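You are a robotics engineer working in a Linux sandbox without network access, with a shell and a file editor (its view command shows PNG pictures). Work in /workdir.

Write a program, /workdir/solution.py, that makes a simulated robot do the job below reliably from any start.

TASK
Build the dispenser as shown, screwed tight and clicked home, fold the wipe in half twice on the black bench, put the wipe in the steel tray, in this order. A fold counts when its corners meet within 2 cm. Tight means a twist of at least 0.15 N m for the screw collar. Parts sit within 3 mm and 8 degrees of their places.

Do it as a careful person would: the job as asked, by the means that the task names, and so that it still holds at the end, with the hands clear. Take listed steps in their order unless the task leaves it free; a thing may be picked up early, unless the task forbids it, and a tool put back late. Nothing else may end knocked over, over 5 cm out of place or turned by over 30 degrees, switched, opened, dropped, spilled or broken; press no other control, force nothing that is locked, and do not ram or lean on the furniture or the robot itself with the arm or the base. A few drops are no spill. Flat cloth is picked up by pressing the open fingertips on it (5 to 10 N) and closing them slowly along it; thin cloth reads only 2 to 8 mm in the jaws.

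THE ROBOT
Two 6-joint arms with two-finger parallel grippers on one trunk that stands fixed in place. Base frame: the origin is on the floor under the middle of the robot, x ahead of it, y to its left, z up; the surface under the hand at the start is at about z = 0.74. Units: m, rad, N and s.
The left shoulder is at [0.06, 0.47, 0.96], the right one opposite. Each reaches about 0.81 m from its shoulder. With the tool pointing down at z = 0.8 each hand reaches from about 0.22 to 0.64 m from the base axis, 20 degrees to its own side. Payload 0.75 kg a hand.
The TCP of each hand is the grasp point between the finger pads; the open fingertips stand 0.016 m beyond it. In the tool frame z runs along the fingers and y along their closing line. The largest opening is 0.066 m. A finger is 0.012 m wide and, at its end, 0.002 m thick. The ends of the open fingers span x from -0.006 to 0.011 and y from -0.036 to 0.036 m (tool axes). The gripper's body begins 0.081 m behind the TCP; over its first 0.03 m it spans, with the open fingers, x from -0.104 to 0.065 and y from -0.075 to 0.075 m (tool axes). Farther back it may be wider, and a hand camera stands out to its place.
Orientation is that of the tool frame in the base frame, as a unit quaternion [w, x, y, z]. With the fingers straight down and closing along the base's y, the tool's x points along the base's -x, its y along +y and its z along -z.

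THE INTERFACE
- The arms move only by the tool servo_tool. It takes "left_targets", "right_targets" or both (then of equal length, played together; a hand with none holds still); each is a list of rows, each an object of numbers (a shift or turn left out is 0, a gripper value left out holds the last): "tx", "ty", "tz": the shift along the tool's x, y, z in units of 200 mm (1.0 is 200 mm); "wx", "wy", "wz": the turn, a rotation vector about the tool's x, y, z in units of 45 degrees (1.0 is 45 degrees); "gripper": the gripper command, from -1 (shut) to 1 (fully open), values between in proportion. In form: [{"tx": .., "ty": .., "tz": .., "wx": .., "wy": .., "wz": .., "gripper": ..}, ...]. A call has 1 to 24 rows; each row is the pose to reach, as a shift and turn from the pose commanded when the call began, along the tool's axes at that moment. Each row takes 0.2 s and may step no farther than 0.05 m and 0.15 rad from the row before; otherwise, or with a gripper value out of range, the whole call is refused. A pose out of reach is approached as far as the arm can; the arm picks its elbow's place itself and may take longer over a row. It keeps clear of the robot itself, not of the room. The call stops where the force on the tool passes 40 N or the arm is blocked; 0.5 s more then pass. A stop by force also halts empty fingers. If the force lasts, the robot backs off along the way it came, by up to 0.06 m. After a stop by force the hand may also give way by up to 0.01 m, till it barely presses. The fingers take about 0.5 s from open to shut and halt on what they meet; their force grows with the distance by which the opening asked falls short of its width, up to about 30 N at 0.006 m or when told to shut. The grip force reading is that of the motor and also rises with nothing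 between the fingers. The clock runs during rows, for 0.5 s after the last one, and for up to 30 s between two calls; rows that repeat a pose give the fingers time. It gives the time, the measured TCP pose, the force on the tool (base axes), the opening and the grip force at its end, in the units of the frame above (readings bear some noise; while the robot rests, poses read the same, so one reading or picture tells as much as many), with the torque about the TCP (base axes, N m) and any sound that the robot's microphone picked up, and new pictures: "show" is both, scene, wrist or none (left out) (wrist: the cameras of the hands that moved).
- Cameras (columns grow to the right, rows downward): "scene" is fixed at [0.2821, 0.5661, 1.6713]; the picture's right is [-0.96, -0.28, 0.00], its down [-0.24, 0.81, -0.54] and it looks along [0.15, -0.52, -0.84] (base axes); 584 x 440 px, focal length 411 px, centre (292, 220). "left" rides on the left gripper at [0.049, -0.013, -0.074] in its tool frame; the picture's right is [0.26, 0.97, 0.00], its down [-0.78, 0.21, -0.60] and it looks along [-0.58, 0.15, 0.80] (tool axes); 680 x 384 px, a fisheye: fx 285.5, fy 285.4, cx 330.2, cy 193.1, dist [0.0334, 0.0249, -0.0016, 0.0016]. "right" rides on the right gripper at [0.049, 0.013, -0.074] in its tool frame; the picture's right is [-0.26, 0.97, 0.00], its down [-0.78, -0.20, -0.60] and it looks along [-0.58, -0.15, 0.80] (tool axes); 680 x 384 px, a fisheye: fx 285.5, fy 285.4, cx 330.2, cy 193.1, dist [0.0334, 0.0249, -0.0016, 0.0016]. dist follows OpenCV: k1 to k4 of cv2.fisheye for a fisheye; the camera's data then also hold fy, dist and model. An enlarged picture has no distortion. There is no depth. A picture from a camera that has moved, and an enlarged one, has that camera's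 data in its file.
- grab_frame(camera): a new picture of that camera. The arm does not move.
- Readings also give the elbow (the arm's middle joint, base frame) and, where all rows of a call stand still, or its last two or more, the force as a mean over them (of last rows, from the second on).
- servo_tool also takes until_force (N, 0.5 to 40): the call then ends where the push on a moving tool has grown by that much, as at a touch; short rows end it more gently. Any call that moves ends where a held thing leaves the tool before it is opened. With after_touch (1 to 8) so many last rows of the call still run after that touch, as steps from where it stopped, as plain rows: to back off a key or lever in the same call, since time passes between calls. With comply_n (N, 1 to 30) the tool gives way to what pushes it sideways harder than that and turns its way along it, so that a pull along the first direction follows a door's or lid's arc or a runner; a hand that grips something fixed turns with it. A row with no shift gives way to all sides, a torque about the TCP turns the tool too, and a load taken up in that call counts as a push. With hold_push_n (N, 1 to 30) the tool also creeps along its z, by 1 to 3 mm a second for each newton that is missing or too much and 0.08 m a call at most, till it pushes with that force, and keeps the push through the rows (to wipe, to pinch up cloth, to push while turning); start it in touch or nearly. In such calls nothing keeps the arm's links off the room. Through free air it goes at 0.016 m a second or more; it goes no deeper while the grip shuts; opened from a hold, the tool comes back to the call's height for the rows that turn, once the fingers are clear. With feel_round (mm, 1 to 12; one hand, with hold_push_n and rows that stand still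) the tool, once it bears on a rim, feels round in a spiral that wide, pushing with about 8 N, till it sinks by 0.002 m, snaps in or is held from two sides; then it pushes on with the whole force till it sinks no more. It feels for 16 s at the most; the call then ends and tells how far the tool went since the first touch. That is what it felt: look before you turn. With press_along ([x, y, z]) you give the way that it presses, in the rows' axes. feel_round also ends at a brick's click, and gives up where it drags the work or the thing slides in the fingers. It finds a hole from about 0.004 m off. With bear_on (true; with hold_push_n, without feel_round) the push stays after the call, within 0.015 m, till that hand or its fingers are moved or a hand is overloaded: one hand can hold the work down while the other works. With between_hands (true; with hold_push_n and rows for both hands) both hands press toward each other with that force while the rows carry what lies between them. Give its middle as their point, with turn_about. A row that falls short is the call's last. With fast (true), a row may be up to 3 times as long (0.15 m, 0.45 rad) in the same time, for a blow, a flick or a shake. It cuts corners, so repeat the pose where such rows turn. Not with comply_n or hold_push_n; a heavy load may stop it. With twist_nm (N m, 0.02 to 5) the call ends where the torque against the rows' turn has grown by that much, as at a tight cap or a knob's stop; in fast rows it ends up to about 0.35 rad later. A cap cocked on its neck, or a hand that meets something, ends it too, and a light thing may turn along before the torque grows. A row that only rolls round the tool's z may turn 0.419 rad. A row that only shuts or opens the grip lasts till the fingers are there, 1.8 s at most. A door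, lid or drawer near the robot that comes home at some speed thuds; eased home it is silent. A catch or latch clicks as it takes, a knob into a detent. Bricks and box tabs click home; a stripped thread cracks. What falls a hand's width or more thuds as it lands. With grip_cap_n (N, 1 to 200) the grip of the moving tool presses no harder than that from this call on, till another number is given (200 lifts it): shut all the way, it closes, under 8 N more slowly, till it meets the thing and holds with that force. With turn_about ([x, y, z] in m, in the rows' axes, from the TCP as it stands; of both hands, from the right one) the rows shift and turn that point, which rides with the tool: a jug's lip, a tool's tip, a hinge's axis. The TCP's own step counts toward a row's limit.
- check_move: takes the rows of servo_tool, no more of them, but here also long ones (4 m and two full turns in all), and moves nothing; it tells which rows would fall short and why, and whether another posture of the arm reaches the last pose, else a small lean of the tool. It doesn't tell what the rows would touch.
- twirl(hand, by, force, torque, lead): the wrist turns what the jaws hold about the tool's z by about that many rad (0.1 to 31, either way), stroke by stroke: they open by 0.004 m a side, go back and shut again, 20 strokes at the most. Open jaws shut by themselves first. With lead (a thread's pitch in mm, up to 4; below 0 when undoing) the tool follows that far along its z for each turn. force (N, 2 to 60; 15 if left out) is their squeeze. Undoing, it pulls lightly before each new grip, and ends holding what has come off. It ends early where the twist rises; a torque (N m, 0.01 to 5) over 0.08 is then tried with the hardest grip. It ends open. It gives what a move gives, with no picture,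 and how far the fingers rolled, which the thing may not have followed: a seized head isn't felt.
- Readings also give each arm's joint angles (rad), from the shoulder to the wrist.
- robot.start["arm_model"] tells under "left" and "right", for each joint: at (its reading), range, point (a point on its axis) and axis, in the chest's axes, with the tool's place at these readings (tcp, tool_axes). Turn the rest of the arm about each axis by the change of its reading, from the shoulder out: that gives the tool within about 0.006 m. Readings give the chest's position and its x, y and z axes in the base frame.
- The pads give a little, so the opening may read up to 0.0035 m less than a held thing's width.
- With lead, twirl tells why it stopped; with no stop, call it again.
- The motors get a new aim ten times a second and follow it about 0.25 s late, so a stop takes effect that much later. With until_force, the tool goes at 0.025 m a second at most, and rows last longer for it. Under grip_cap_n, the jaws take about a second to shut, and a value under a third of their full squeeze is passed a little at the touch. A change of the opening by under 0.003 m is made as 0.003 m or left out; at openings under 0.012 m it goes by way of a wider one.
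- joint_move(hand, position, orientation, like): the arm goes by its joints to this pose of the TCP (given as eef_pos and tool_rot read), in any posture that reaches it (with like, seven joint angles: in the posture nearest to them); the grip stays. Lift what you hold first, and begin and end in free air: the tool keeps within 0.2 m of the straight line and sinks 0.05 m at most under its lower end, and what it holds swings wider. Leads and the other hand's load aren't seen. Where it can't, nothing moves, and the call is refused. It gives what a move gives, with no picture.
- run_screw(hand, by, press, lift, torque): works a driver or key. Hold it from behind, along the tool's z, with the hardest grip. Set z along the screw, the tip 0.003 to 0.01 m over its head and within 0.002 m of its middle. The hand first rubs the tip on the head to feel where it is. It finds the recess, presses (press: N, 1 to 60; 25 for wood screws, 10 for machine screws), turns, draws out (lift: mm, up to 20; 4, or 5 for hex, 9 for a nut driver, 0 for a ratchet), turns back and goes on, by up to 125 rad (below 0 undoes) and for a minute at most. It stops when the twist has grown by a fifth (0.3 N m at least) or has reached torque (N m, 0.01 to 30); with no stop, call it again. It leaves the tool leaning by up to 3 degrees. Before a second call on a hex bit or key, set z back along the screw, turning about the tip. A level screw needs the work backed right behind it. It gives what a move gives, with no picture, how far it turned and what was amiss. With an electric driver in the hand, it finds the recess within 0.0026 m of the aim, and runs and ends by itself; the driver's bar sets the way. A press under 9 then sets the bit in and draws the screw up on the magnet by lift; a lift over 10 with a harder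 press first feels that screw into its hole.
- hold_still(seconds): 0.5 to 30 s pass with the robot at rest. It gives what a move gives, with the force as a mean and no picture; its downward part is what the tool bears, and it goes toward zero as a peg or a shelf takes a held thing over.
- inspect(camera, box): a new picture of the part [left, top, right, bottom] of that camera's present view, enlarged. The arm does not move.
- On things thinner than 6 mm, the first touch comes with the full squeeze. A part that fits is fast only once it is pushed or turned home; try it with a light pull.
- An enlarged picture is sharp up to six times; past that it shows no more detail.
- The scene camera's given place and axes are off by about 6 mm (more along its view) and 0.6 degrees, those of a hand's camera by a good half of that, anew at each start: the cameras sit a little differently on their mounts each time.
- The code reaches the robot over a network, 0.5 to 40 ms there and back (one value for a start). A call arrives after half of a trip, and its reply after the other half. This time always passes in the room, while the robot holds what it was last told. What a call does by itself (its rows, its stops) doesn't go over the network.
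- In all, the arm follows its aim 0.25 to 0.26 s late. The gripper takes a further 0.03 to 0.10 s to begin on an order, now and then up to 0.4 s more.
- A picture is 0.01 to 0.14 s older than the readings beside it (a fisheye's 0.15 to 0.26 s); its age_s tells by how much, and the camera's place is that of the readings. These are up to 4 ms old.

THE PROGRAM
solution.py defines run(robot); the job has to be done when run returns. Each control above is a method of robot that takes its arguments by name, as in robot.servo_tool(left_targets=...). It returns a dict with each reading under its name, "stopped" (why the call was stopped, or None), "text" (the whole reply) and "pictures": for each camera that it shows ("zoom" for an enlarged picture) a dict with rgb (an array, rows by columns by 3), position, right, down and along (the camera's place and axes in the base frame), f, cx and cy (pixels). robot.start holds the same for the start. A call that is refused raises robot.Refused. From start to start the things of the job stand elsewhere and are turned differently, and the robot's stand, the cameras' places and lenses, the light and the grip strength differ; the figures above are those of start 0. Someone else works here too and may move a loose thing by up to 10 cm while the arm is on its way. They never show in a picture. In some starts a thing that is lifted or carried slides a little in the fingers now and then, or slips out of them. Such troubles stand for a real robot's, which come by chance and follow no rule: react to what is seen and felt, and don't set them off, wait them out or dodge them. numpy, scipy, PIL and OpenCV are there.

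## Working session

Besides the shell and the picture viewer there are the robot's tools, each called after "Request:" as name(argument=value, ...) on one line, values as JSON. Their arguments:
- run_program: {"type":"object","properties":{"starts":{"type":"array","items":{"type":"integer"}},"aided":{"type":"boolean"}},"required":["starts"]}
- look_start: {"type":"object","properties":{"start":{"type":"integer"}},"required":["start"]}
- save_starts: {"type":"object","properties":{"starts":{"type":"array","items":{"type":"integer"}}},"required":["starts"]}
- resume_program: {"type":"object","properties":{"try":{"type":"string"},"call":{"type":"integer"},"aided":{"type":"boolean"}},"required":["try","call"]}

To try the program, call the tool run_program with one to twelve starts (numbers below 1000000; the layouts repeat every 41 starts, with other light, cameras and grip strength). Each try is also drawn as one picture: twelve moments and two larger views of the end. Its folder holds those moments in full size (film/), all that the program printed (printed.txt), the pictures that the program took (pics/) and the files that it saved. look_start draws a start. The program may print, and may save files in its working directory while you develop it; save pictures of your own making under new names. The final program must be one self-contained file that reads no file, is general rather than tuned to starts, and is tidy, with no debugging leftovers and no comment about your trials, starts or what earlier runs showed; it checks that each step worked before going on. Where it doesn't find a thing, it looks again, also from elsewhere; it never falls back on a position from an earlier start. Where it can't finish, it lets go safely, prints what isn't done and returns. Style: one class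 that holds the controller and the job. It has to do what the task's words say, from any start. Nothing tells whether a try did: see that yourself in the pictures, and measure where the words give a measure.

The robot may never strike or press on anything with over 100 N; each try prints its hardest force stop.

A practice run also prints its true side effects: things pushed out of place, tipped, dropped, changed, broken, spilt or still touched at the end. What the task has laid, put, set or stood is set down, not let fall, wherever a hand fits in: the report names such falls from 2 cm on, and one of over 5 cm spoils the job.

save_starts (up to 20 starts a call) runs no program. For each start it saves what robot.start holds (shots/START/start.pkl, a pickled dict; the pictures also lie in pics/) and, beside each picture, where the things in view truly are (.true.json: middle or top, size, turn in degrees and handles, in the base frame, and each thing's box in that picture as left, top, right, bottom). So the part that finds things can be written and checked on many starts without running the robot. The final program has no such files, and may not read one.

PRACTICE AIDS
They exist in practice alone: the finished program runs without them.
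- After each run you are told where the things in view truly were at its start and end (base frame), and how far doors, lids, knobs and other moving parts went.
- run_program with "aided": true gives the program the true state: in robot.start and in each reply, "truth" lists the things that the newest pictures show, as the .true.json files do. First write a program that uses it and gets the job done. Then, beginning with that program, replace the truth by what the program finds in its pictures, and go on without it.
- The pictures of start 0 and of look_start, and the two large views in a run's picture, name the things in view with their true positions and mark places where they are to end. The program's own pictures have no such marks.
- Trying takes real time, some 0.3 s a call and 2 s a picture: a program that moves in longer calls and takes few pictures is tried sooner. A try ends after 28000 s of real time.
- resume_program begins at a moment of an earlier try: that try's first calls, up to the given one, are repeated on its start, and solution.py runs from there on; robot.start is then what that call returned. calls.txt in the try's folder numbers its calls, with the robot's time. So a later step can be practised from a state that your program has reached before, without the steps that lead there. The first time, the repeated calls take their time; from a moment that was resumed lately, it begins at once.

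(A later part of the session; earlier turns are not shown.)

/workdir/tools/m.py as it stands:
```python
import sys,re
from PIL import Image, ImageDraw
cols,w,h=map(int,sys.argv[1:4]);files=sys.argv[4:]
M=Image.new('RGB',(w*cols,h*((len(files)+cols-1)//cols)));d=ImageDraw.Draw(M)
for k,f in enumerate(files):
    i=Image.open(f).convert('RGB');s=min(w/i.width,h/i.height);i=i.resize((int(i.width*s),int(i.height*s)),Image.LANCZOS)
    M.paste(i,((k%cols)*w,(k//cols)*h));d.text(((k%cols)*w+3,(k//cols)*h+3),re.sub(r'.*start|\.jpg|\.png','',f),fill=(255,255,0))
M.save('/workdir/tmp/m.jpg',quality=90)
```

```bash
cd /workdir; ls runs/031_start0; cat dev/spy.py; cat dev/cloth_util.py; cut -c1-220 runs/031_start0/log.txt | sed -n 1,200p | grep -v "touch \|walk" | head -120
```

```text
calls.txt
film
film.png
log.txt
pics
printed.txt
solution.py
t00.pkl
t00_corner.jpg
t01.pkl
t01_corner.jpg
t02_leg.jpg
t03_leg.jpg
t04_leg.jpg
t05.pkl
t05_corner.jpg
t06.pkl
t06_corner.jpg
t07_leg.jpg
t08_down.jpg
t09_laid.jpg
t10.pkl
t10_peer.jpg
t11.pkl
t11_peer.jpg
t12.pkl
t12_peer.jpg
t13.pkl
t13_peer.jpg
t14.pkl
t14_peer.jpg
t15.pkl
t15_wipe.jpg
t16_fold1.jpg
t17.pkl
t17_corner.jpg
t18.pkl
t18_corner.jpg
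t19.pkl
t19_corner.jpg
t20.pkl
t20_corner.jpg
t21.pkl
t21_corner.jpg
t22.pkl
t22_corner.jpg
t23_down.jpg
t24_laid.jpg
t25.pkl
t25_peer.jpg
t26.pkl
t26_peer.jpg
t27.pkl
t27_peer.jpg
t28.pkl
t28_peer.jpg
t29.pkl
t29_wipe.jpg
t30_down.jpg
t31_laid.jpg
t32.pkl
t32_peer.jpg
t33.pkl
t33_peer.jpg
t34.pkl
t34_peer.jpg
t35.pkl
t35_peer.jpg
t36_end.jpg
class Spy:
    def __init__(s,robot,job):s.r=robot;s.j=job;s.start=robot.start;s.Refused=robot.Refused
    def __getattr__(s,name):
        def f(**a):
            r=getattr(s.r,name)(**a)
            for w in r.get('truth',None) or []:
                if w['name']=='wipe' and r.get('pictures'):s.j.own=np.array(w['own_corners']);s.j.wc=np.array(w['centre']);s.j.hull=np.array(w['corners'])
            return r
        return f
def rel(j,C,P):return (apply(inverse(C),np.array(P))*1000).round().astype(int).tolist()
def seen(j,route,miss):
    c=j.own+j.gauge;d=(c-route.target[:3,3]);low=d[(d[:,2]<0.02)&(norm(d)<0.1)]
    t=(low.mean(0)*[1,1,0]) if len(low) else None
    R=route.target[:3,:3]
    j.note('SEEN',route.arm.name,'vision',None if miss is None else (miss@R)[:2],'truth',*[(x@R) for x in low])
    return miss if miss is not None and (t is None or norm(miss-t)<0.012) else t if t is not None else np.zeros(3)
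Cloth.seen=seen
old_probe=Cloth.probe
def probe(j,name,tag,arms=()):
    old_probe(j,name,tag,arms)
    if name=='wipe' and tag not in('shut',):
        for r in j.routes:
            C=r.source if tag in('set','held') else r.target;tip=apply(j.tool(r.arm),TIP);c=j.own+j.gauge
            near=[p for p in c if norm(p-tip)<0.09 or norm(p-C[:3,3])<0.09]
            j.note('AT',j.phase,tag,r.arm.name[0],'tip',rel(j,C,tip),'corners',*[rel(j,C,p) for p in near],'w','%.1f'%(r.arm.width*1000))
Cloth.probe=probe
def gaps(j,tag):
    j.shot(tag,j.wc,0.17);c=j.own;j.note('GAPS',tag,[round(1000*norm((c[a]-c[b]))) for a in range(4) for b in range(a)])
LIST=[0,3,5,9,18,7,8,10,12,4,15,2]
class Cloth(Dev):
    def shot(self,tag,c=None,size=0.2):
        c=self.wc if c is None else c
        w=self.snap(tag,np.array(c),size).get('wipe')
        if w:self.wc=np.array(w['centre']);self.own=np.array(w['own_corners']);self.note('WIPE',tag,(self.own*1000-[0,0,740]).round().astype(int).tolist(),w['top_z'],w['lies_open'],{k:v for k,v in w.items() if k not in('name','centre','corners','top_z','own_corners','lies_open','box')},'#%d'%(self.n-1))
        return self.own
    def hand(self,arm,tag):
        self.calls+=1;u=self.project(self.imagine(arm,self.tool(arm)),apply(self.tool(arm),TIP))
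        r=self.robot.inspect(camera=arm.name,box=[float(x) for x in(u[0]-150,max(0,u[1]-125),u[0]+150,min(384,u[1]+100))])
        cv2.imwrite('t%02d_%s.jpg'%(self.n,tag),r['pictures']['zoom']['rgb'][...,::-1]);self.n+=1
        for w in r.get('truth',[]):
            if w['name']=='wipe':self.wc=np.array(w['centre']);self.own=np.array(w['own_corners']);self.note('WIPE',tag,(self.own*1000-[0,0,740]).round().astype(int).tolist(),w['top_z'],w['lies_open'],'#%d'%(self.n-1))
    def mm(self,p):return ((np.array(p)-self.gauge)*1000-[0,0,740]).round().astype(int).tolist()
    def begin(self):
        w=[t for t in self.robot.start['truth'] if t['name']=='wipe'][0];self.wc=np.array(w['centre']);own=self.own=np.array(w['own_corners'])
        c=CACHE.get(tuple(np.round(self.scene0['position'],3).tolist()))
        if c:
            self.layout=c['start']
            for arm,v in zip(self.arms,c['arms']):arm.errors,arm.sag,arm.play=map(np.array,v);arm.unsure=True
            for k,T in c['places'].items():self.set_place(k,np.array(T),FORMS[k.split()[0]])
            self.park(self.right);self.park(self.left)
        else:self.layout=-1;self.survey();self.save('survey')
        self.wipe=np.array([self.places[f'corner {i}'].pose[:3,3] for i in range(4)]);self.wipe[:,2]=BENCH
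        self.gauge=(self.wipe.mean(0)-own.mean(0))*[1,1,0];self.note('GAUGE',self.gauge)
    def probe(self,name,tag,arms=()):
        if name!='wipe':return Dev.probe(self,name,tag)
        self.note('TIPS',tag,self.mm([apply(self.tool(a),TIP) for a in self.arms]),'WIDTH',*[round(a.width*1000,1) and '%.1f'%(a.width*1000) for a in self.arms])
        if tag in('set','shut'):return
        for a in arms:self.hand(a,tag)
        if not arms:self.shot(tag,self.wc,0.17)
    def show_cloth(self,tag,views,centre,reach,cell,points):
        counts=np.full(2,4*int(reach/cell/2));origin=centre[:2]-(counts-1)*cell/2
        m=np.zeros(counts,np.uint8);m[tuple(np.round((points[:,:2]-origin)/cell).astype(int).T)]=1
        ims=[]
        for v in views:
            im,w=self.chart(v,origin,cell,counts,BENCH+0.003);im=(im*np.where(w>0,1,0.4)[...,None]).clip(0,255).astype(np.uint8)[...,::-1].copy()
            cv2.drawContours(im,cv2.findContours(m,cv2.RETR_LIST,cv2.CHAIN_APPROX_NONE)[0],-1,(0,0,255),1);ims.append(im[::-1,::-1])
        cv2.imwrite('t%02d_%s.jpg'%(self.n,tag),np.hstack(ims))
        pickle.dump(dict(views=[{**vars(v),'arm':v.arm.name,'smooth':None,'rgb':cv2.imencode('.jpg',(v.rgb/v.arm.balance).round().clip(0,255).astype(np.uint8),[1,96])[1]} for v in views],centre=centre,reach=reach,cell=cell),open('t%02d.pkl'%self.n,'wb'));self.n+=1
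def run(robot):
    j=Cloth(robot)
    try:main(j,robot)
    except Exception:j.note(traceback.format_exc());print(traceback.format_exc()[-200:])
1 1s anchor [-0.2  0.2 -0.4  1.6  1.3 -0.2]
3 5s anchor [ 0.1  0.3 -0.7  0.   0.4  0.1]
4 8s GAUGE [ 1.9  2.  -0. ]
4 8s PLAN 11.9136 ((525 145 0) (311 -69 0) (413 -172 0) (628 43 0))
7 38s stance left [0.317 0.118 0.74 ] yaw -47.4029 lean 0.0500 cost 0.0425 seen [-0.3  1.6  0. ]
8 40s settle [-0.8 -0.3] 1.8213
9 41s settle [-1.2  0.4] 1.7261
14 48s stance right [ 0.307 -0.164  0.74 ] yaw 42.4355 lean 0.0000 cost 0.0519 seen [-0.9 -1.2  0. ]
15 50s settle [0.2 0.5] 0.5426
17 52s TIPS set ((316 115 3) (305 -166 3)) WIDTH 51.8 51.8
17 52s AT 1 set l tip (12 12 3) corners (2 1 1) w 51.8
17 52s AT 1 set r tip (11 11 3) corners (0 2 1) w 51.8
18 55s TIPS shut ((321 110 3) (312 -164 3)) WIDTH 1.8 1.8
19 57s stances ((0.2000 -136 30 15) (0.1000 45 0 30))
20 62s TIPS leg ((489 160 322) (296 -32 325)) WIDTH 1.8 1.8
21 62s WIPE leg ((500 165 317) (290 -37 320) (283 -59 70) (481 160 68)) 1.0800 0.1500 {} #2
21 62s AT 1 leg l tip (-36 15 322) corners (-32 4 317) (-42 21 68) w 1.8
21 62s AT 1 leg r tip (-37 16 325) corners (-38 8 320) (-27 -13 70) w 1.8
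21 62s stances ((1.0000 -136 75 0) (0.0000 45 0 15))
22 64s TIPS leg ((624 23 117) (429 -167 122)) WIDTH 1.8 1.8
23 64s WIPE leg ((635 28 113) (422 -172 117) (303 -78 1) (516 137 1)) 0.8740 0.6000 {} #3
23 64s AT 1 leg l tip (157 16 117) corners (160 5 113) (-1 12 1) w 1.8
23 64s AT 1 leg r tip (152 14 122) corners (151 6 117) (1 -12 1) w 1.8
23 64s stances ((0.7000 -125 60 0) (0.0000 34 0 15)) ((0.8000 -148 45 0) (0.7000 57 0 15))
24 67s TIPS leg ((570 79 51) (376 -116 64)) WIDTH 1.8 1.8
25 67s WIPE leg ((582 82 48) (371 -121 60) (304 -78 1) (517 137 1)) 0.8170 0.5700 {} #4
25 67s AT 1 leg l tip (78 15 51) corners (85 4 48) (0 12 1) w 1.8
25 67s AT 1 leg r tip (79 13 64) corners (79 6 60) (1 -11 1) w 1.8
27 68s SEEN left vision [-2.1 11.3] truth [-0.1 11.5  1. ]
29 69s SEEN right vision [  2.8 -12. ] truth [  1.3 -11.2   1. ]
29 69s stances ((0.2000 -96 30 0) (0.0000 5 0 15)) ((0.2000 -90 30 0) (0.0000 -1 0 0))
30 74s TIPS leg ((518 111 11) (329 -85 19)) WIDTH 1.8 1.4
31 74s WIPE leg ((522 120 4) (319 -82 16) (302 -78 1) (517 136 1)) 0.7700 0.5400 {} #7
31 74s AT 1 leg l tip (21 17 11) corners (18 8 4) (3 1 1) w 1.8
31 74s AT 1 leg r tip (21 13 19) corners (12 8 16) (-3 -1 1) w 1.4
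31 74s settle [2.1 1.5] 9.7659
32 75s settle [ 1.9 -0.5] 10.6419
33 77s settle [0.4 0.7] 9.6854
34 79s settle [0.6 0.3] 9.6742
35 80s settle [1.  0.7] 9.6650
36 82s settle [1.4 1.2] 9.5451
37 84s settle [1.2 0.1] 9.4203
38 86s settle [ 0.8 -2. ] 1.2718
39 87s settle [-0.9 -0.3] 1.1777
39 87s TIPS down ((519 113 12) (331 -85 19)) WIDTH 1.8 1.4
40 87s WIPE down ((524 122 5) (320 -83 16) (302 -78 1) (517 136 1)) 0.7690 0.5300 {} #8
40 87s AT 1 down l tip (21 15 12) corners (18 6 5) (3 1 1) w 1.8
40 87s AT 1 down r tip (23 14 19) corners (13 8 16) (-3 -1 1) w 1.4
42 90s TIPS laid ((514 119 59) (331 -86 66)) WIDTH 19.8 19.4
43 90s WIPE laid ((528 125 1) (314 -78 6) (302 -78 1) (517 136 1)) 0.7590 0.5300 #9
43 90s AT 1 laid l tip (12 15 59) corners (18 1 1) (3 1 1) w 19.8
43 90s AT 1 laid r tip (23 13 66) corners (6 8 6) (-3 -1 1) w 19.4
46 92s STACK 1 peer #10 c0 (0 0 1) (16 0 0) max 16
48 96s settle [ 0.9 -1.7] 0.6726
49 97s settle [-0.4  0.8] -0.5567
53 101s slid left [-12.6   4.    0. ] [-10.6   3.9   0.1] 0.2634
54 101s STACK 1 slid (-10 4 1) (16 1 0) max 16
58 106s STACK 1 peer #11 c0 (-13 6 1) (-1 7 0) max 7
60 109s settle [-0.2 -0.2] -1.2916
64 113s slid left [ 4.4 -3.1  0. ] [ 4.3 -0.9  0. ] 0.1693
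65 113s STACK 1 slid (-8 5 0) (-2 9 1) max 9
69 117s STACK 1 peer #12 c0 (-8 3 1) (-5 9 0) max 10
72 120s STACK 1 peer #13 c0 (0 0 1) (8 8 4) max 12
74 123s settle [0.  1.9] 1.3554
75 124s settle [-0.6 -0.6] 1.5319
79 128s slid right [-4.8 -3.8  0. ] [-2.2 -2.5  0.2] 0.0010
80 128s STACK 1 slid (-4 -1 1) (4 8 0) max 9
84 132s STACK 1 peer #14 c0 (-3 -1 1) (4 8 2) max 9
95 149s WIPE fold1 ((499 137 1) (308 -76 3) (300 -79 1) (509 140 1)) 0.7580 0.5400 {} #16
95 149s GAPS fold1 (286 294 9 10 295 303)
95 149s OUTLINE ((505 141 0) (299 -80 0) (409 -187 0) (624 49 0))
95 149s PLAN 10.6787
98 156s stance left [ 0.315 -0.075  0.74 ] yaw 1.3848 lean 0.5000 cost 2.7136 seen [0.2 2.7 0. ]
99 157s settle [-0.5  0.5] 1.2199
105 168s stance right [ 0.407 -0.168  0.74 ] yaw -88.3576 lean 0.6500 cost 0.4641 seen [-3.1  2.8  0. ]
106 169s settle [-0.3  0.7] 1.4740
108 172s TIPS set ((313 -77 6) (408 -169 8)) WIDTH 65.9 65.9
108 172s AT 2 set l tip (10 10 6) corners (7 5 3) (0 2 1) w 65.9
108 172s AT 2 set r tip (13 9 8) corners w 65.9
109 176s TIPS shut ((314 -82 6) (412 -158 7)) WIDTH 1.4 1.4
110 178s stances ((0.8000 8 30 30) (0.0000 -82 0 60))
111 180s stances ((0.1000 17 0 55) (0.0000 -90 0 70)) ((0.4000 11 -25 85) (0.5000 -67 -10 70))
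114 185s SEEN left vision [-4.4 -1.6] truth [ 1.5 -4.8  1. ] [-5.4  0.3  1. ]
116 186s SEEN right vision [-8.7  7.8] truth
116 186s stances ((0.6000 5 -20 55) (1.0000 -79 -35 55))
119 189s SEEN left vision [0. 3.] truth [5.8 0.1 1. ] [-1.1  5.2  1. ]
121 190s SEEN right vision [1.4 2.6] truth
121 190s stances ((0.1000 45 70 60) (1.3000 -119 -35 45)) ((0.2000 48 60 45) (4.1000 -122 -45 45))
122 195s settle [-2.1 -2.4] 0.7252
123 196s settle [ 0.5 -0.5] 1.5811
123 196s settle [ 2.4 -4.6] -0.0377
124 198s settle [ 0.6 -0.8] 4.8785
125 199s settle [-0.4 -0.2] 5.5289
126 200s settle [ 0.  -0.3] 5.2736
127 202s settle [ 0.3 -0.1] 5.1761
128 203s settle [ 1.5 -0.1] 6.2664
129 204s settle [ 1.4 -0.2] 4.6686
130 206s TIPS down ((422 36 21) (522 -31 17)) WIDTH 1.4 1.4
131 206s WIPE down ((425 80 4) (423 34 20) (420 34 26) (431 84 1)) 0.7770 0.2900 {} #23
131 206s AT 2 down l tip (27 14 21) corners (-7 -11 4) (28 15 20) (30 13 26) (-14 -9 1) w 1.4
131 206s AT 2 down r tip (45 19 17) corners w 1.4
133 209s TIPS laid ((424 60 59) (523 -51 60)) WIDTH 24.5 24.5
134 209s WIPE laid ((433 78 2) (440 51 16) (431 47 19) (436 83 1)) 0.7700 0.2900 #24
134 209s AT 2 laid l tip (9 0 59) corners (-11 -4 2) (4 18 16) (13 14 19) (-17 -4 1) w 24.5
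134 209s AT 2 laid r tip (59 6 60) corners w 24.5
134 209s STACK 2 laid (0 0 1) (6 1 1) (21 23 15) (30 18 18) max 39
136 215s smooth left 0.1042 [ 197.9 -152.8   -0. ]
138 222s settle [ 0.1 -0.6] 0.1744
148 239s STACK 2 peer #25 c0 (0 0 1) (-5 1 0) (11 22 12) (20 18 15) max 33
150 242s settle [-0.9 -0.5] -0.7160
154 247s slid left [-14.3 -14.5   0. ] [-10.6 -13.4   0.1] 0.1433
155 247s STACK 2 slid (-12 -10 1) (-4 2 0) (12 20 2) (22 13 0) max 28
159 252s STACK 2 peer #26 c0 (-12 -11 1) (-5 3 0) (12 21 8) (22 13 9) max 31
161 255s settle [-0.8  0.1] -1.2140
165 260s slid left [-17.4  -9.6   0. ] [-13.2  -9.4   0.3] 0.0616
166 260s STACK 2 slid (-27 -16 1) (-3 3 2) (13 19 3) (23 10 0) max 28
170 264s STACK 2 peer #27 c0 (-28 -16 1) (-4 2 0) (13 19 8) (24 10 7) max 30
172 267s settle [ 1.1 -0.8] 0.7121
176 272s slid left [-19.   -6.5   0. ] [-16.1  -5.9   0.3] 0.0489
177 272s STACK 2 slid (-46 -15 1) (-3 3 1) (16 17 3) (26 7 0) max 30
```

```bash
cd /workdir; f=""; for s in 0 3 9 7; do d=runs/031_start$s; f="$f $(ls $d/*_down.jpg | sed -n 2p) $(ls $d/*_laid.jpg | sed -n 2p)"; n=$(grep "STACK 2 peer" $d/log.txt | head -1 | sed 's/.*#\([0-9]*\).*/\1/'); f="$f $d/t${n}_peer.jpg $(ls $d/*_end.jpg)"; done; python tools/m.py 4 440 330 $f
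```

```text
(no output)
```

View /workdir/tmp/m.jpg

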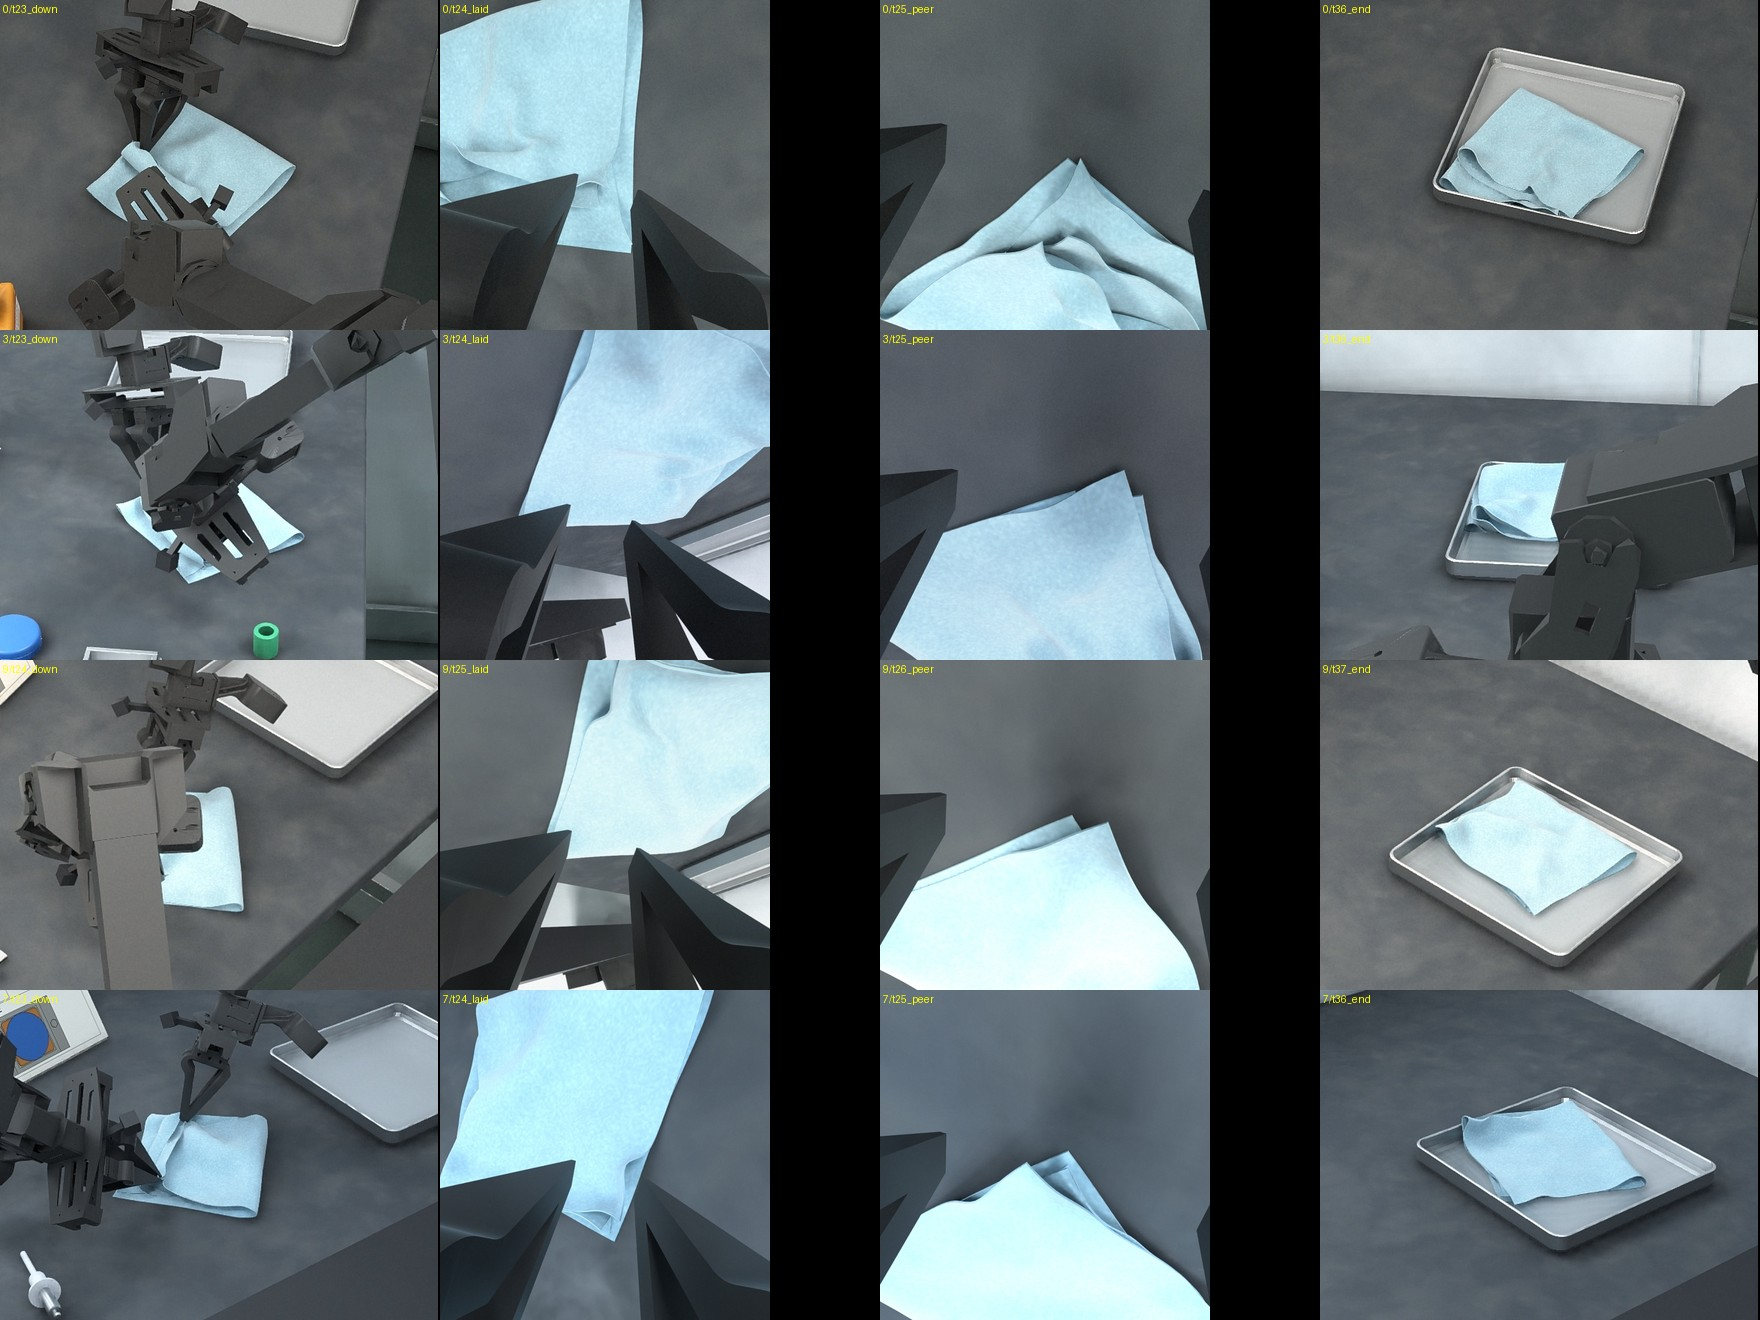

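```bash
cd /workdir; for r in 031 030; do for s in 0 3 5 9 18 7 8 10 16 4 15 2; do [ -d runs/${r}_start$s ] && echo "$r/$s $(grep -E 'AT 2 down l' runs/${r}_start$s/log.txt | cut -d' ' -f7-) | $(grep -E 'AT 2 down r' runs/${r}_start$s/log.txt | cut -d' ' -f8-10) | $(grep -E 'AT 2 laid l' runs/${r}_start$s/log.txt | sed 's/.*corners//;s/ w .*//')"; done; done
```

```text
031/0 tip (27 14 21) corners (-7 -11 4) (28 15 20) (30 13 26) (-14 -9 1) w 1.4 | (45 19 17) |  (-11 -4 2) (4 18 16) (13 14 19) (-17 -4 1)
031/3 tip (29 16 25) corners (-20 11 4) (23 15 30) (32 13 35) (-20 4 1) w 1.8 | (40 21 20) |  (-20 12 1) (-39 15 11) (-39 8 8) (-21 6 1)
031/5 tip (25 16 24) corners (-22 -1 5) (29 14 31) (-24 10 1) w 1.4 | (45 23 22) |  (-22 -1 4) (-36 8 8) (-24 10 1)
031/9 tip (28 17 25) corners (-21 17 2) (-9 35 18) (37 17 34) (-21 10 1) w 1.9 | (40 20 21) |  (-22 19 2) (-17 34 5) (-29 11 22) (-23 12 1)
031/18 tip (32 12 28) corners (-21 13 4) (17 16 22) (30 7 38) (-26 1 1) w 1.7 | (42 23 12) |  (-22 15 2) (-26 8 18) (1 4 43) (-27 4 1)
031/7 tip (28 15 24) corners (-14 13 4) (19 16 23) (29 11 31) (-18 10 1) w 2.3 | (42 19 17) |  (-14 13 2) (-12 12 17) (-3 1 23) (-17 9 1)
031/8 tip (29 18 24) corners (-17 -5 4) (34 15 31) (32 10 36) (-28 16 1) w 2.5 | (44 26 19) |  (-16 -5 7) (-4 -1 29) (0 -1 18) (-28 16 1)
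031/10 tip (27 14 21) corners (-15 3 3) (25 12 25) (31 10 29) (-3 -1 1) w 1.9 | (46 17 10) |  (-19 10 3) (0 8 6) (3 5 18) (-7 4 1)
031/16 tip (31 14 21) corners (-20 15 2) (-21 1 1) w 66.0 | (42 20 18) |  (-20 15 2) (-21 1 1)
031/4 tip (28 16 24) corners (-21 21 8) (19 13 27) (29 10 32) (-21 11 1) w 2.0 | (44 21 15) |  (-22 20 6) (-15 14 27) (39 21 42) (-21 11 1)
031/15 tip (27 14 22) corners (-19 11 4) (-21 30 21) (27 15 23) (-20 1 1) w 1.2 | (42 21 20) |  (-20 11 2) (-26 31 16) (-13 4 10) (-20 1 1)
031/2 tip (29 16 23) corners (-19 13 1) (31 15 24) (37 11 31) (-15 7 1) w 1.6 | (41 22 21) |  (-19 14 2) (1 11 18) (10 15 28) (-15 7 1)
030/0 tip (33 20 25) corners (-17 18 3) (65 33 4) (30 30 10) (1 8 1) w 2.2 | (44 61 23) |  (-22 40 1) (59 48 4) (35 51 16) (0 17 1)
030/3 tip (29 13 23) corners (0 -6 4) (29 11 29) (31 10 34) (0 1 1) w 1.8 | (43 20 17) |  (1 -7 4) (6 6 28) (11 7 25) (0 1 1)
030/5 tip (28 15 21) corners (10 -5 2) (27 15 24) (32 13 28) (9 3 1) w 1.6 | (46 17 19) |  (10 -6 2) (-10 9 6) (2 1 18) (9 3 1)
030/9 tip (28 16 23) corners (-14 7 3) (25 16 25) (33 11 32) (-23 14 1) w 1.5 | (42 23 20) |  (-14 8 2) (-14 22 29) (-17 18 35) (-23 15 1)
030/18 tip (29 17 25) corners (-14 3 14) (39 7 35) (35 10 36) (-13 8 1) w 2.3 | (44 28 20) |  (-23 21 10) (-44 26 13) (43 45 30) (-20 28 1)
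030/7 tip (28 14 24) corners (1 5 4) (27 15 24) (31 10 31) (-6 5 1) w 2.3 | (44 19 14) |  (1 6 1) (2 12 24) (7 2 24) (-7 8 1)
030/8 tip (29 13 22) corners (-13 -1 7) (17 -7 28) (35 6 35) (-2 5 1) w 1.5 | (45 20 14) |  (-12 -3 3) (18 -16 22) (10 8 39) (-1 4 1)
030/10 tip (31 13 20) corners (8 -7 16) (30 14 20) (33 8 29) (-1 -1 1) w 1.9 | (42 18 20) |  (8 -9 15) (7 4 11) (17 0 16) (-1 -1 1)
030/16 tip (30 14 26) corners (-6 -3 2) (34 14 25) (34 8 36) (4 0 1) w 2.4 | (43 19 15) |  (-7 -2 2) (23 6 35) (37 25 43) (4 0 1)
030/4 tip (27 14 23) corners (-7 -5 5) (32 12 27) (28 5 35) (-5 2 1) w 2.0 | (40 18 23) |  (-7 -5 3) (1 5 33) (46 3 28) (-5 2 1)
030/15 tip (28 15 24) corners (-3 7 3) (29 17 24) (30 10 35) (-7 4 1) w 2.2 | (41 20 20) |  (-4 8 2) (-2 11 22) (4 0 24) (-8 6 1)
030/2 tip (29 15 21) corners (-6 6 1) (28 13 22) (37 12 27) (-2 3 1) w 2.3 | (43 19 14) |  (-6 12 1) (7 10 10) (7 9 23) (-2 8 1)
```

```bash
cd /workdir; f=""; for s in 0 3 5 9 18 7 8 10 16 4 15 2; do d=runs/031_start$s; f="$f $(ls $d/*_down.jpg | sed -n 2p)"; done; python tools/m.py 4 480 360 $f
```

```text
(no output)
```

View /workdir/tmp/m.jpg

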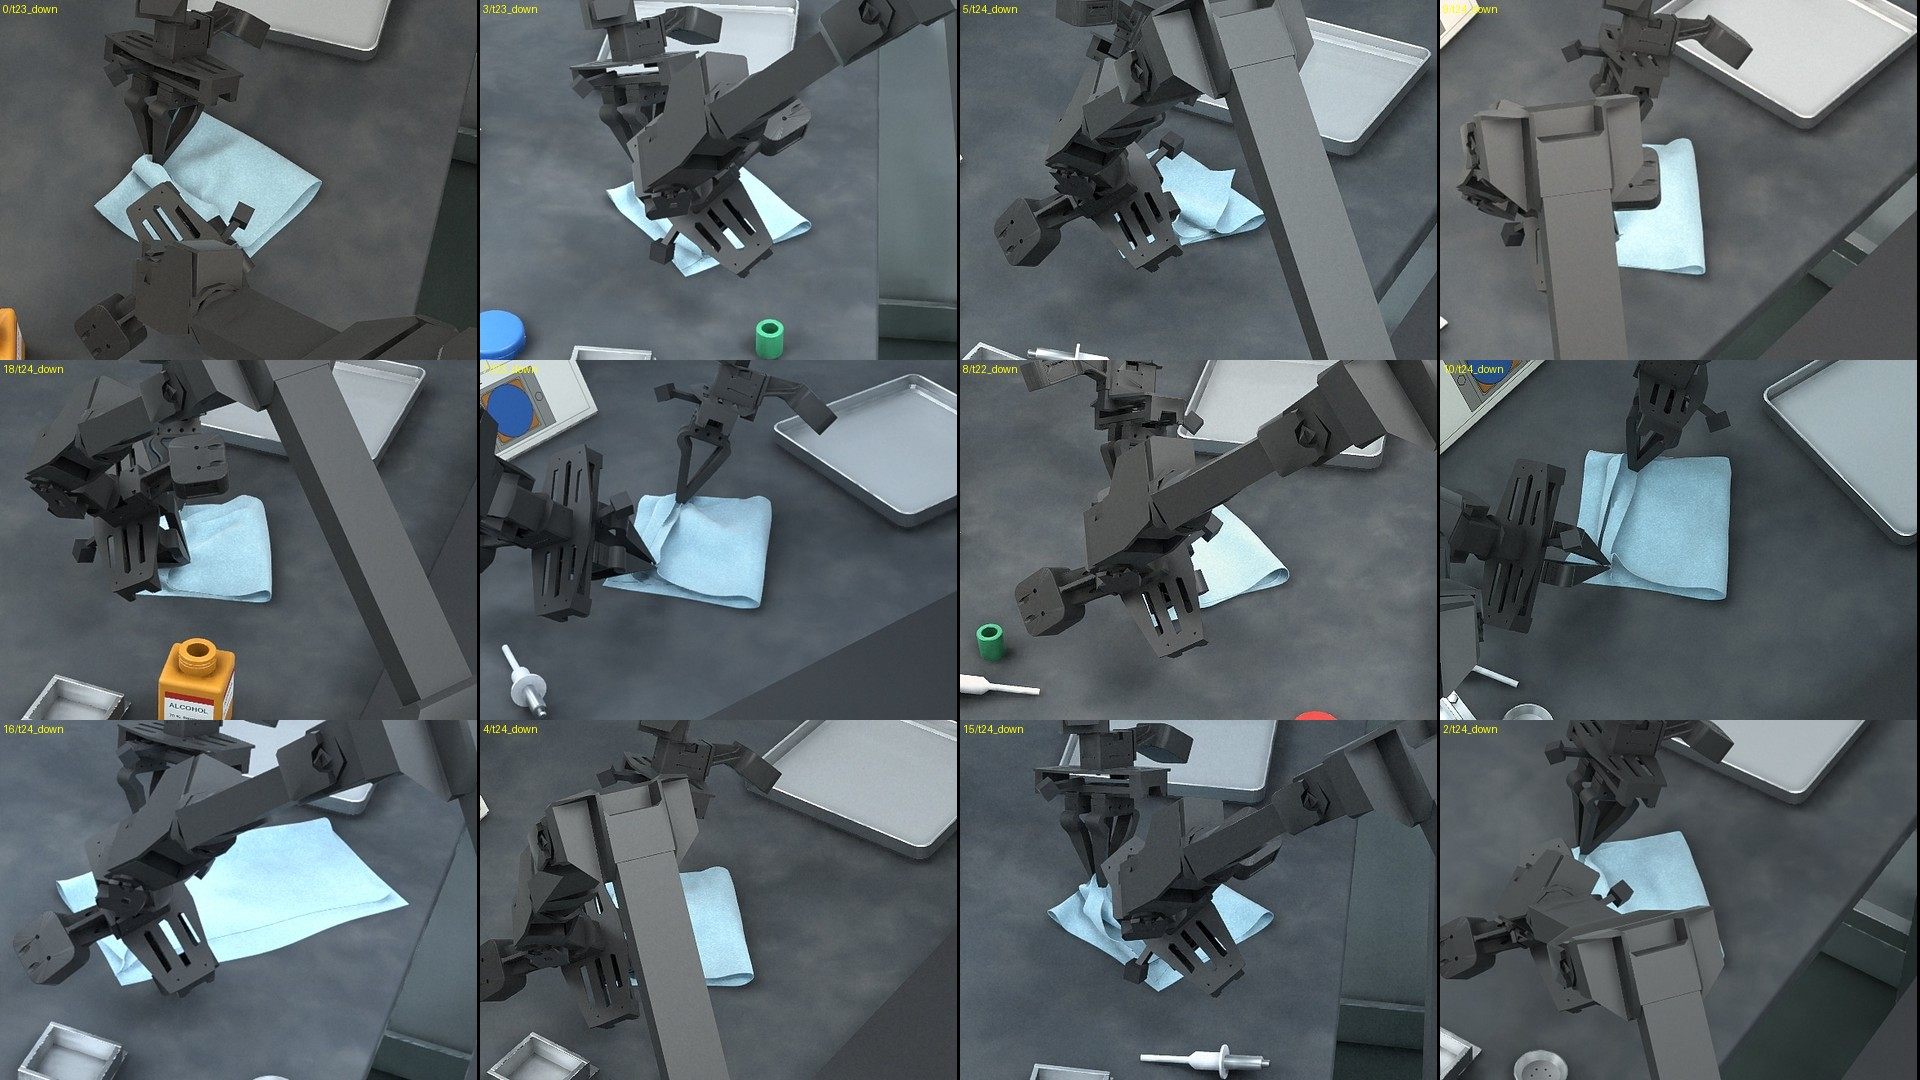

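```bash
cd /workdir; for r in 031 030; do for s in 0 3 5 9 18 7 8 10 16 4 15 2; do for a in l r; do echo "$r/$s $a $(grep -E "AT 1 leg $a" runs/${r}_start$s/log.txt | sed -n 3p | sed 's/.*corners//;s/ w .*//') | $(grep -E "AT 1 down $a" runs/${r}_start$s/log.txt | cut -d' ' -f7-) | $(grep -E "AT 1 laid $a" runs/${r}_start$s/log.txt | sed 's/.*corners//;s/ w .*//')"; done; done; done; grep -n -A8 "AT 2 set l" runs/031_start16/log.txt | cut -c1-200; grep -n -i "stop" runs/031_start16/log.txt | head
```

```text
031/0 l  (85 4 48) (0 12 1) | tip (21 15 12) corners (18 6 5) (3 1 1) w 1.8 |  (18 1 1) (3 1 1)
031/0 r  (79 6 60) (1 -11 1) | tip (23 14 19) corners (13 8 16) (-3 -1 1) w 1.4 |  (6 8 6) (-3 -1 1)
031/3 l  (79 4 60) (-1 18 1) | tip (23 16 19) corners (14 8 24) (4 3 1) w 2.2 |  (11 8 7) (4 3 1)
031/3 r  (82 3 66) (-11 -17 1) | tip (22 15 19) corners (11 6 20) (-8 -2 1) w 1.8 |  (4 8 2) (-8 -2 1)
031/5 l  (82 6 73) (26 1 1) | tip (23 16 15) corners (16 8 21) (3 0 1) w 1.6 |  (18 4 3) (3 0 1)
031/5 r  (72 4 65) (20 0 1) | tip (22 15 18) corners (13 8 18) (-3 1 1) w 2.0 |  (0 7 3) (-3 1 1)
031/9 l  (83 5 69) (-7 13 1) | tip (22 16 16) corners (16 9 20) (3 2 1) w 1.5 |  (13 8 3) (3 2 1)
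031/9 r  (82 6 60) (-18 -12 1) | tip (23 14 19) corners (16 7 14) (0 -1 1) w 1.5 |  (26 11 2) (0 -1 1)
031/18 l  (80 6 53) (9 17 1) | tip (25 17 18) corners (17 7 18) (3 -1 1) w 1.7 |  (12 7 4) (3 -1 1)
031/18 r  (84 18 52) (2 -16 1) | tip (22 15 19) corners (25 10 6) (-3 1 1) w 1.7 |  (32 24 1) (-3 1 1)
031/7 l  (86 4 59) (12 9 1) | tip (24 15 17) corners (18 6 13) (4 0 1) w 1.9 |  (11 7 2) (4 0 1)
031/7 r  (81 4 64) (0 -8 1) | tip (22 14 19) corners (10 7 21) (-3 1 1) w 2.3 |  (11 7 2) (-3 1 1)
031/8 l  (89 6 42) (29 -1 1) | tip (26 16 19) corners (26 8 5) (1 -1 1) w 1.5 |  (22 4 2) (1 -1 1)
031/8 r  (84 10 63) (3 3 1) | tip (23 15 19) corners (19 10 17) (0 3 1) w 1.9 |  (3 7 2) (0 3 1)
031/10 l  (83 5 58) (12 11 1) | tip (26 16 20) corners (18 7 19) (4 0 1) w 1.9 |  (11 0 2) (4 1 1)
031/10 r  (73 2 68) (-4 -10 1) | tip (23 15 19) corners (12 7 21) (-3 1 1) w 1.7 |  (-1 11 2) (-3 1 1)
031/16 l  (81 4 67) (-9 25 1) | tip (21 14 12) corners (13 6 14) (1 2 1) w 2.0 |  (14 4 8) (1 2 1)
031/16 r  (74 7 68) (1 -24 1) | tip (21 15 19) corners (15 9 22) (-2 -1 1) w 1.7 |  (14 16 12) (-2 -1 1)
031/4 l  (77 5 59) (5 4 1) | tip (24 17 15) corners (14 8 19) (1 1 1) w 1.8 |  (11 6 4) (1 1 1)
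031/4 r  (81 5 64) (-25 -1 1) | tip (23 14 18) corners (17 6 20) (-1 2 1) w 1.5 |  (14 9 5) (-1 2 1)
031/15 l  (80 8 62) (3 11 1) | tip (23 16 15) corners (18 10 19) (4 -1 1) w 1.5 |  (16 3 3) (4 -1 1)
031/15 r  (85 5 61) (-19 -9 1) | tip (23 14 19) corners (14 8 19) (-3 3 1) w 1.9 |  (16 20 1) (-3 3 1)
031/2 l  (79 2 55) (8 -8 1) | tip (22 14 13) corners (11 5 10) (4 0 1) w 1.9 |  (16 -2 2) (4 0 1)
031/2 r  (84 8 68) (-21 11 1) | tip (22 15 20) corners (19 9 21) (-1 2 1) w 1.4 |  (7 13 9) (-1 2 1)
030/0 l  (83 7 50) (18 25 1) | tip (18 15 18) corners (15 9 16) (1 16 1) w 1.4 |  (12 16 1) (1 16 1)
030/0 r  (81 3 63) (76 7 1) | tip (13 15 19) corners (4 10 25) (0 15 1) w 1.8 |  (17 8 24) (0 15 1)
030/3 l  (87 2 55) (14 9 1) | tip (18 16 23) corners (8 4 18) (4 2 1) w 2.2 |  (2 5 1) (4 2 1)
030/3 r  (85 4 67) (-4 -8 1) | tip (15 15 20) corners (4 7 23) (-7 0 1) w 1.8 |  (-4 6 4) (-7 0 1)
030/5 l  (86 6 65) (12 14 1) | tip (14 15 16) corners (11 9 17) (3 1 1) w 0.7 |  (2 4 3) (3 1 1)
030/5 r  (71 4 66) (-1 -14 1) | tip (14 13 18) corners (3 7 20) (-5 0 1) w 2.2 |  (3 3 8) (-5 0 1)
030/9 l  (84 6 67) (9 7 1) | tip (14 17 15) corners (8 11 20) (5 0 1) w 1.5 |  (3 11 3) (5 0 1)
030/9 r  (84 7 60) (-17 -5 1) | tip (14 14 19) corners (9 9 15) (-7 2 1) w 1.9 |  (15 9 2) (-7 2 1)
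030/18 l  (88 6 48) (23 1 1) | tip (20 17 20) corners (14 6 12) (3 0 1) w 1.7 |  (17 2 2) (3 0 1)
030/18 r  (80 5 61) (10 1 1) | tip (14 15 19) corners (11 14 6) (0 2 1) w 2.3 |  (-1 5 4) (0 2 1)
030/7 l  (83 5 58) (6 8 1) | tip (17 16 19) corners (9 7 21) (4 -1 1) w 1.9 |  (4 8 4) (4 0 1)
030/7 r  (81 5 63) (-8 -7 1) | tip (13 15 20) corners (3 8 19) (-8 3 1) w 1.9 |  (2 9 2) (-10 3 1)
030/8 l  (92 8 45) (28 9 1) | tip (21 18 22) corners (16 6 12) (3 1 1) w 2.2 |  (7 -5 1) (3 1 1)
030/8 r  (91 14 58) (17 -9 1) | tip (13 16 20) corners (10 11 13) (-8 0 1) w 2.2 |  (10 33 2) (-7 0 1)
030/10 l  (83 10 67) (-16 9 1) | tip (17 16 19) corners (12 11 29) (5 2 1) w 1.7 |  (3 8 12) (4 2 1)
030/10 r  (72 4 67) (-24 -8 1) | tip (15 16 20) corners (5 8 22) (-6 0 1) w 1.7 |  (-5 8 2) (-6 0 1)
030/16 l  (86 1 58) (23 -14 1) | tip (16 17 18) corners (7 6 13) (7 1 1) w 1.7 |  (7 1 1) (7 1 1)
030/16 r  (71 5 68) (-21 18 1) | tip (15 16 20) corners (5 8 24) (-12 5 1) w 1.7 |  (-14 19 1) (-12 5 1)
030/4 l  (84 4 47) (13 16 1) | tip (17 16 20) corners (6 4 13) (1 2 1) w 1.8 |  (1 5 4) (1 2 1)
030/4 r  (81 4 64) (3 -15 1) | tip (14 17 19) corners (6 7 21) (-3 -1 1) w 1.8 |  (3 5 2) (-3 -1 1)
030/15 l  (85 7 57) (9 15 1) | tip (16 15 17) corners (11 8 19) (4 -1 1) w 1.9 |  (9 8 3) (4 -1 1)
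030/15 r  (87 3 60) (-3 -14 1) | tip (13 15 19) corners (3 8 16) (-10 2 1) w 1.9 |  (3 12 2) (-10 2 1)
030/2 l  (80 6 60) (5 7 1) | tip (17 14 20) corners (8 7 25) (4 0 1) w 1.8 |  (8 0 2) (4 0 1)
030/2 r  (84 7 68) (-25 -5 1) | tip (13 13 19) corners (10 7 20) (-3 2 1) w 2.2 |  (1 14 5) (-3 2 1)
102:125 192s AT 2 set l tip (7 12 8) corners (11 14 10) (-3 2 1) w 66.0
103-125 192s AT 2 set r tip (14 9 1) corners w 66.0
104-126 192s   !! servo_tool left hand out of reach, approached as far as the arm can: row 1 (row 1: the arm would meet the robot's body; short by 0.013 m and 0.035 rad)
105-126 192s TIPS shut ((285 -106 8) (386 -191 2)) WIDTH 66.0 66.0
106-128 195s anchor [-0.2  0.4 -1.1  1.9  0.1  1.3]
107-129 195s anchor [ 1.2  1.8 -1.3  0.5  1.5  2.5]
108-129 195s stances ((1.3000 9 45 30) (0.1000 -81 0 60))
109-130 199s stances ((0.2000 17 15 55) (0.0000 -90 0 70)) ((0.2000 46 20 40) (1.5000 -67 -10 55))
110-133 204s SEEN left vision None truth [-90.4  21.7   2. ] [-91.3   7.7   1. ]
148:182 284s   !! servo_tool stopped in row 4 (right hand): the held thing left the tool; the commanded pose is now the measured one
156:190 296s   !! servo_tool stopped in row 5 (right hand): the held thing left the tool; the commanded pose is now the measured one
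```

```bash
cd /workdir; ls runs | grep 020; ls runs/020_start0; f=""; for s in $(ls -d runs/020_* | head -3); do f="$f $(ls $s/t*.jpg | tail -8)"; done; python tools/m.py 8 240 180 $f
```

```text
020_start0
020_start18
020_start3
020_start5
020_start9
calls.txt
film
film.png
log.txt
pics
printed.txt
solution.py
state_fold1.pkl
state_fold2.pkl
state_survey.pkl
t00.pkl
t00_wipe.jpg
t01.pkl
t01_corner.jpg
t02.pkl
t02_corner.jpg
t03_held.jpg
t04_held.jpg
t05_top.jpg
t06_drag.jpg
t07_crease.jpg
t08.pkl
t08_hover.jpg
t09_hover.jpg
t10_down.jpg
t11_laid.jpg
t12_laid.jpg
t13_FOLD.jpg
t14.pkl
t14_wipe.jpg
t15.pkl
t15_corner.jpg
t16.pkl
t16_corner.jpg
t17_held.jpg
t18_held.jpg
t19_top.jpg
t20_drag.jpg
t21_crease.jpg
t22.pkl
t22_hover.jpg
t23_hover.jpg
t24_down.jpg
t25_laid.jpg
t26_laid.jpg
t27_FOLD.jpg
t28.pkl
t28_wipe.jpg
t29.pkl
t29_corner.jpg
t30_held.jpg
```

View /workdir/tmp/m.jpg

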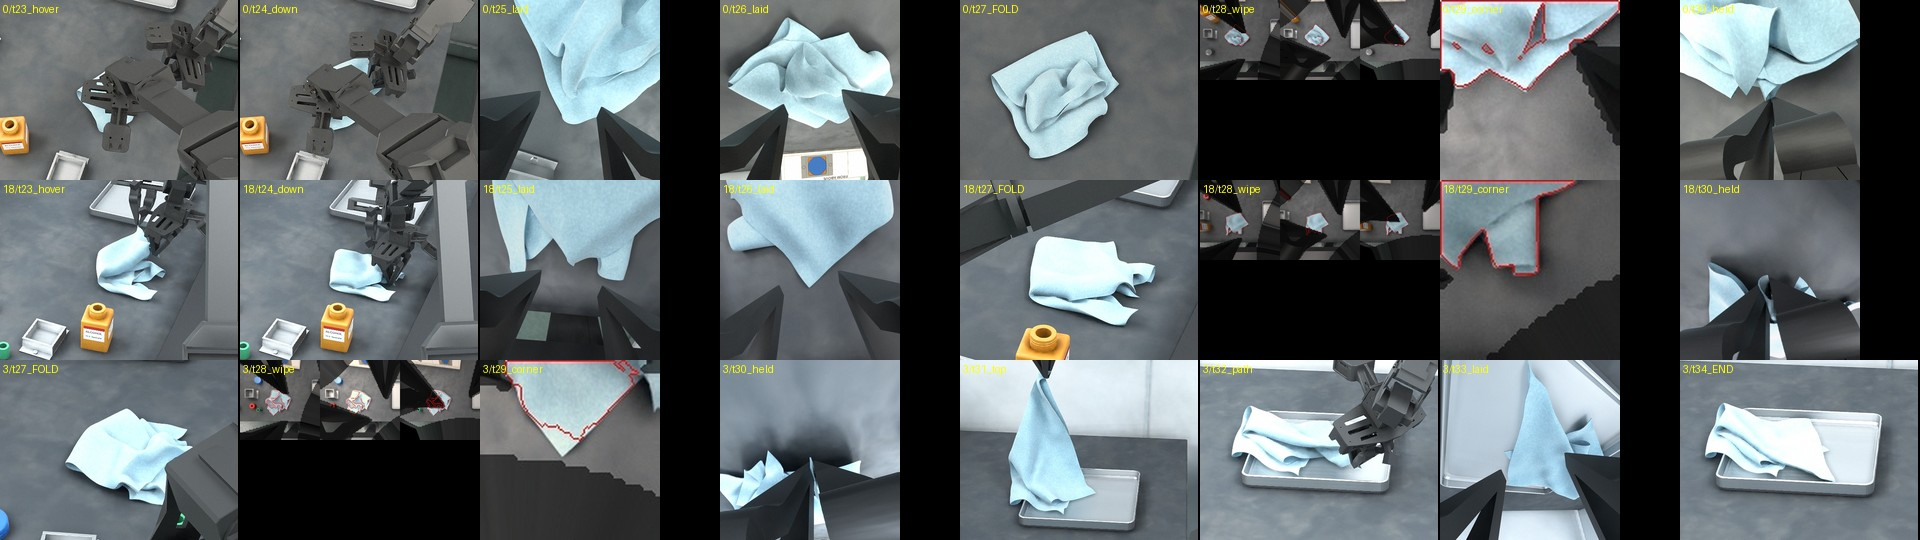

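```bash
cd /workdir; f=""; for s in 0 18 3 5 9; do d=runs/020_start$s; f="$f $(ls $d/*_FOLD.jpg | head -1) $(ls $d/*_top.jpg | sed -n 2p) $(ls $d/*_drag.jpg | sed -n 2p) $(ls $d/*_crease.jpg | sed -n 2p)"; done; python tools/m.py 4 440 330 $f
```

```text
(no output)
```

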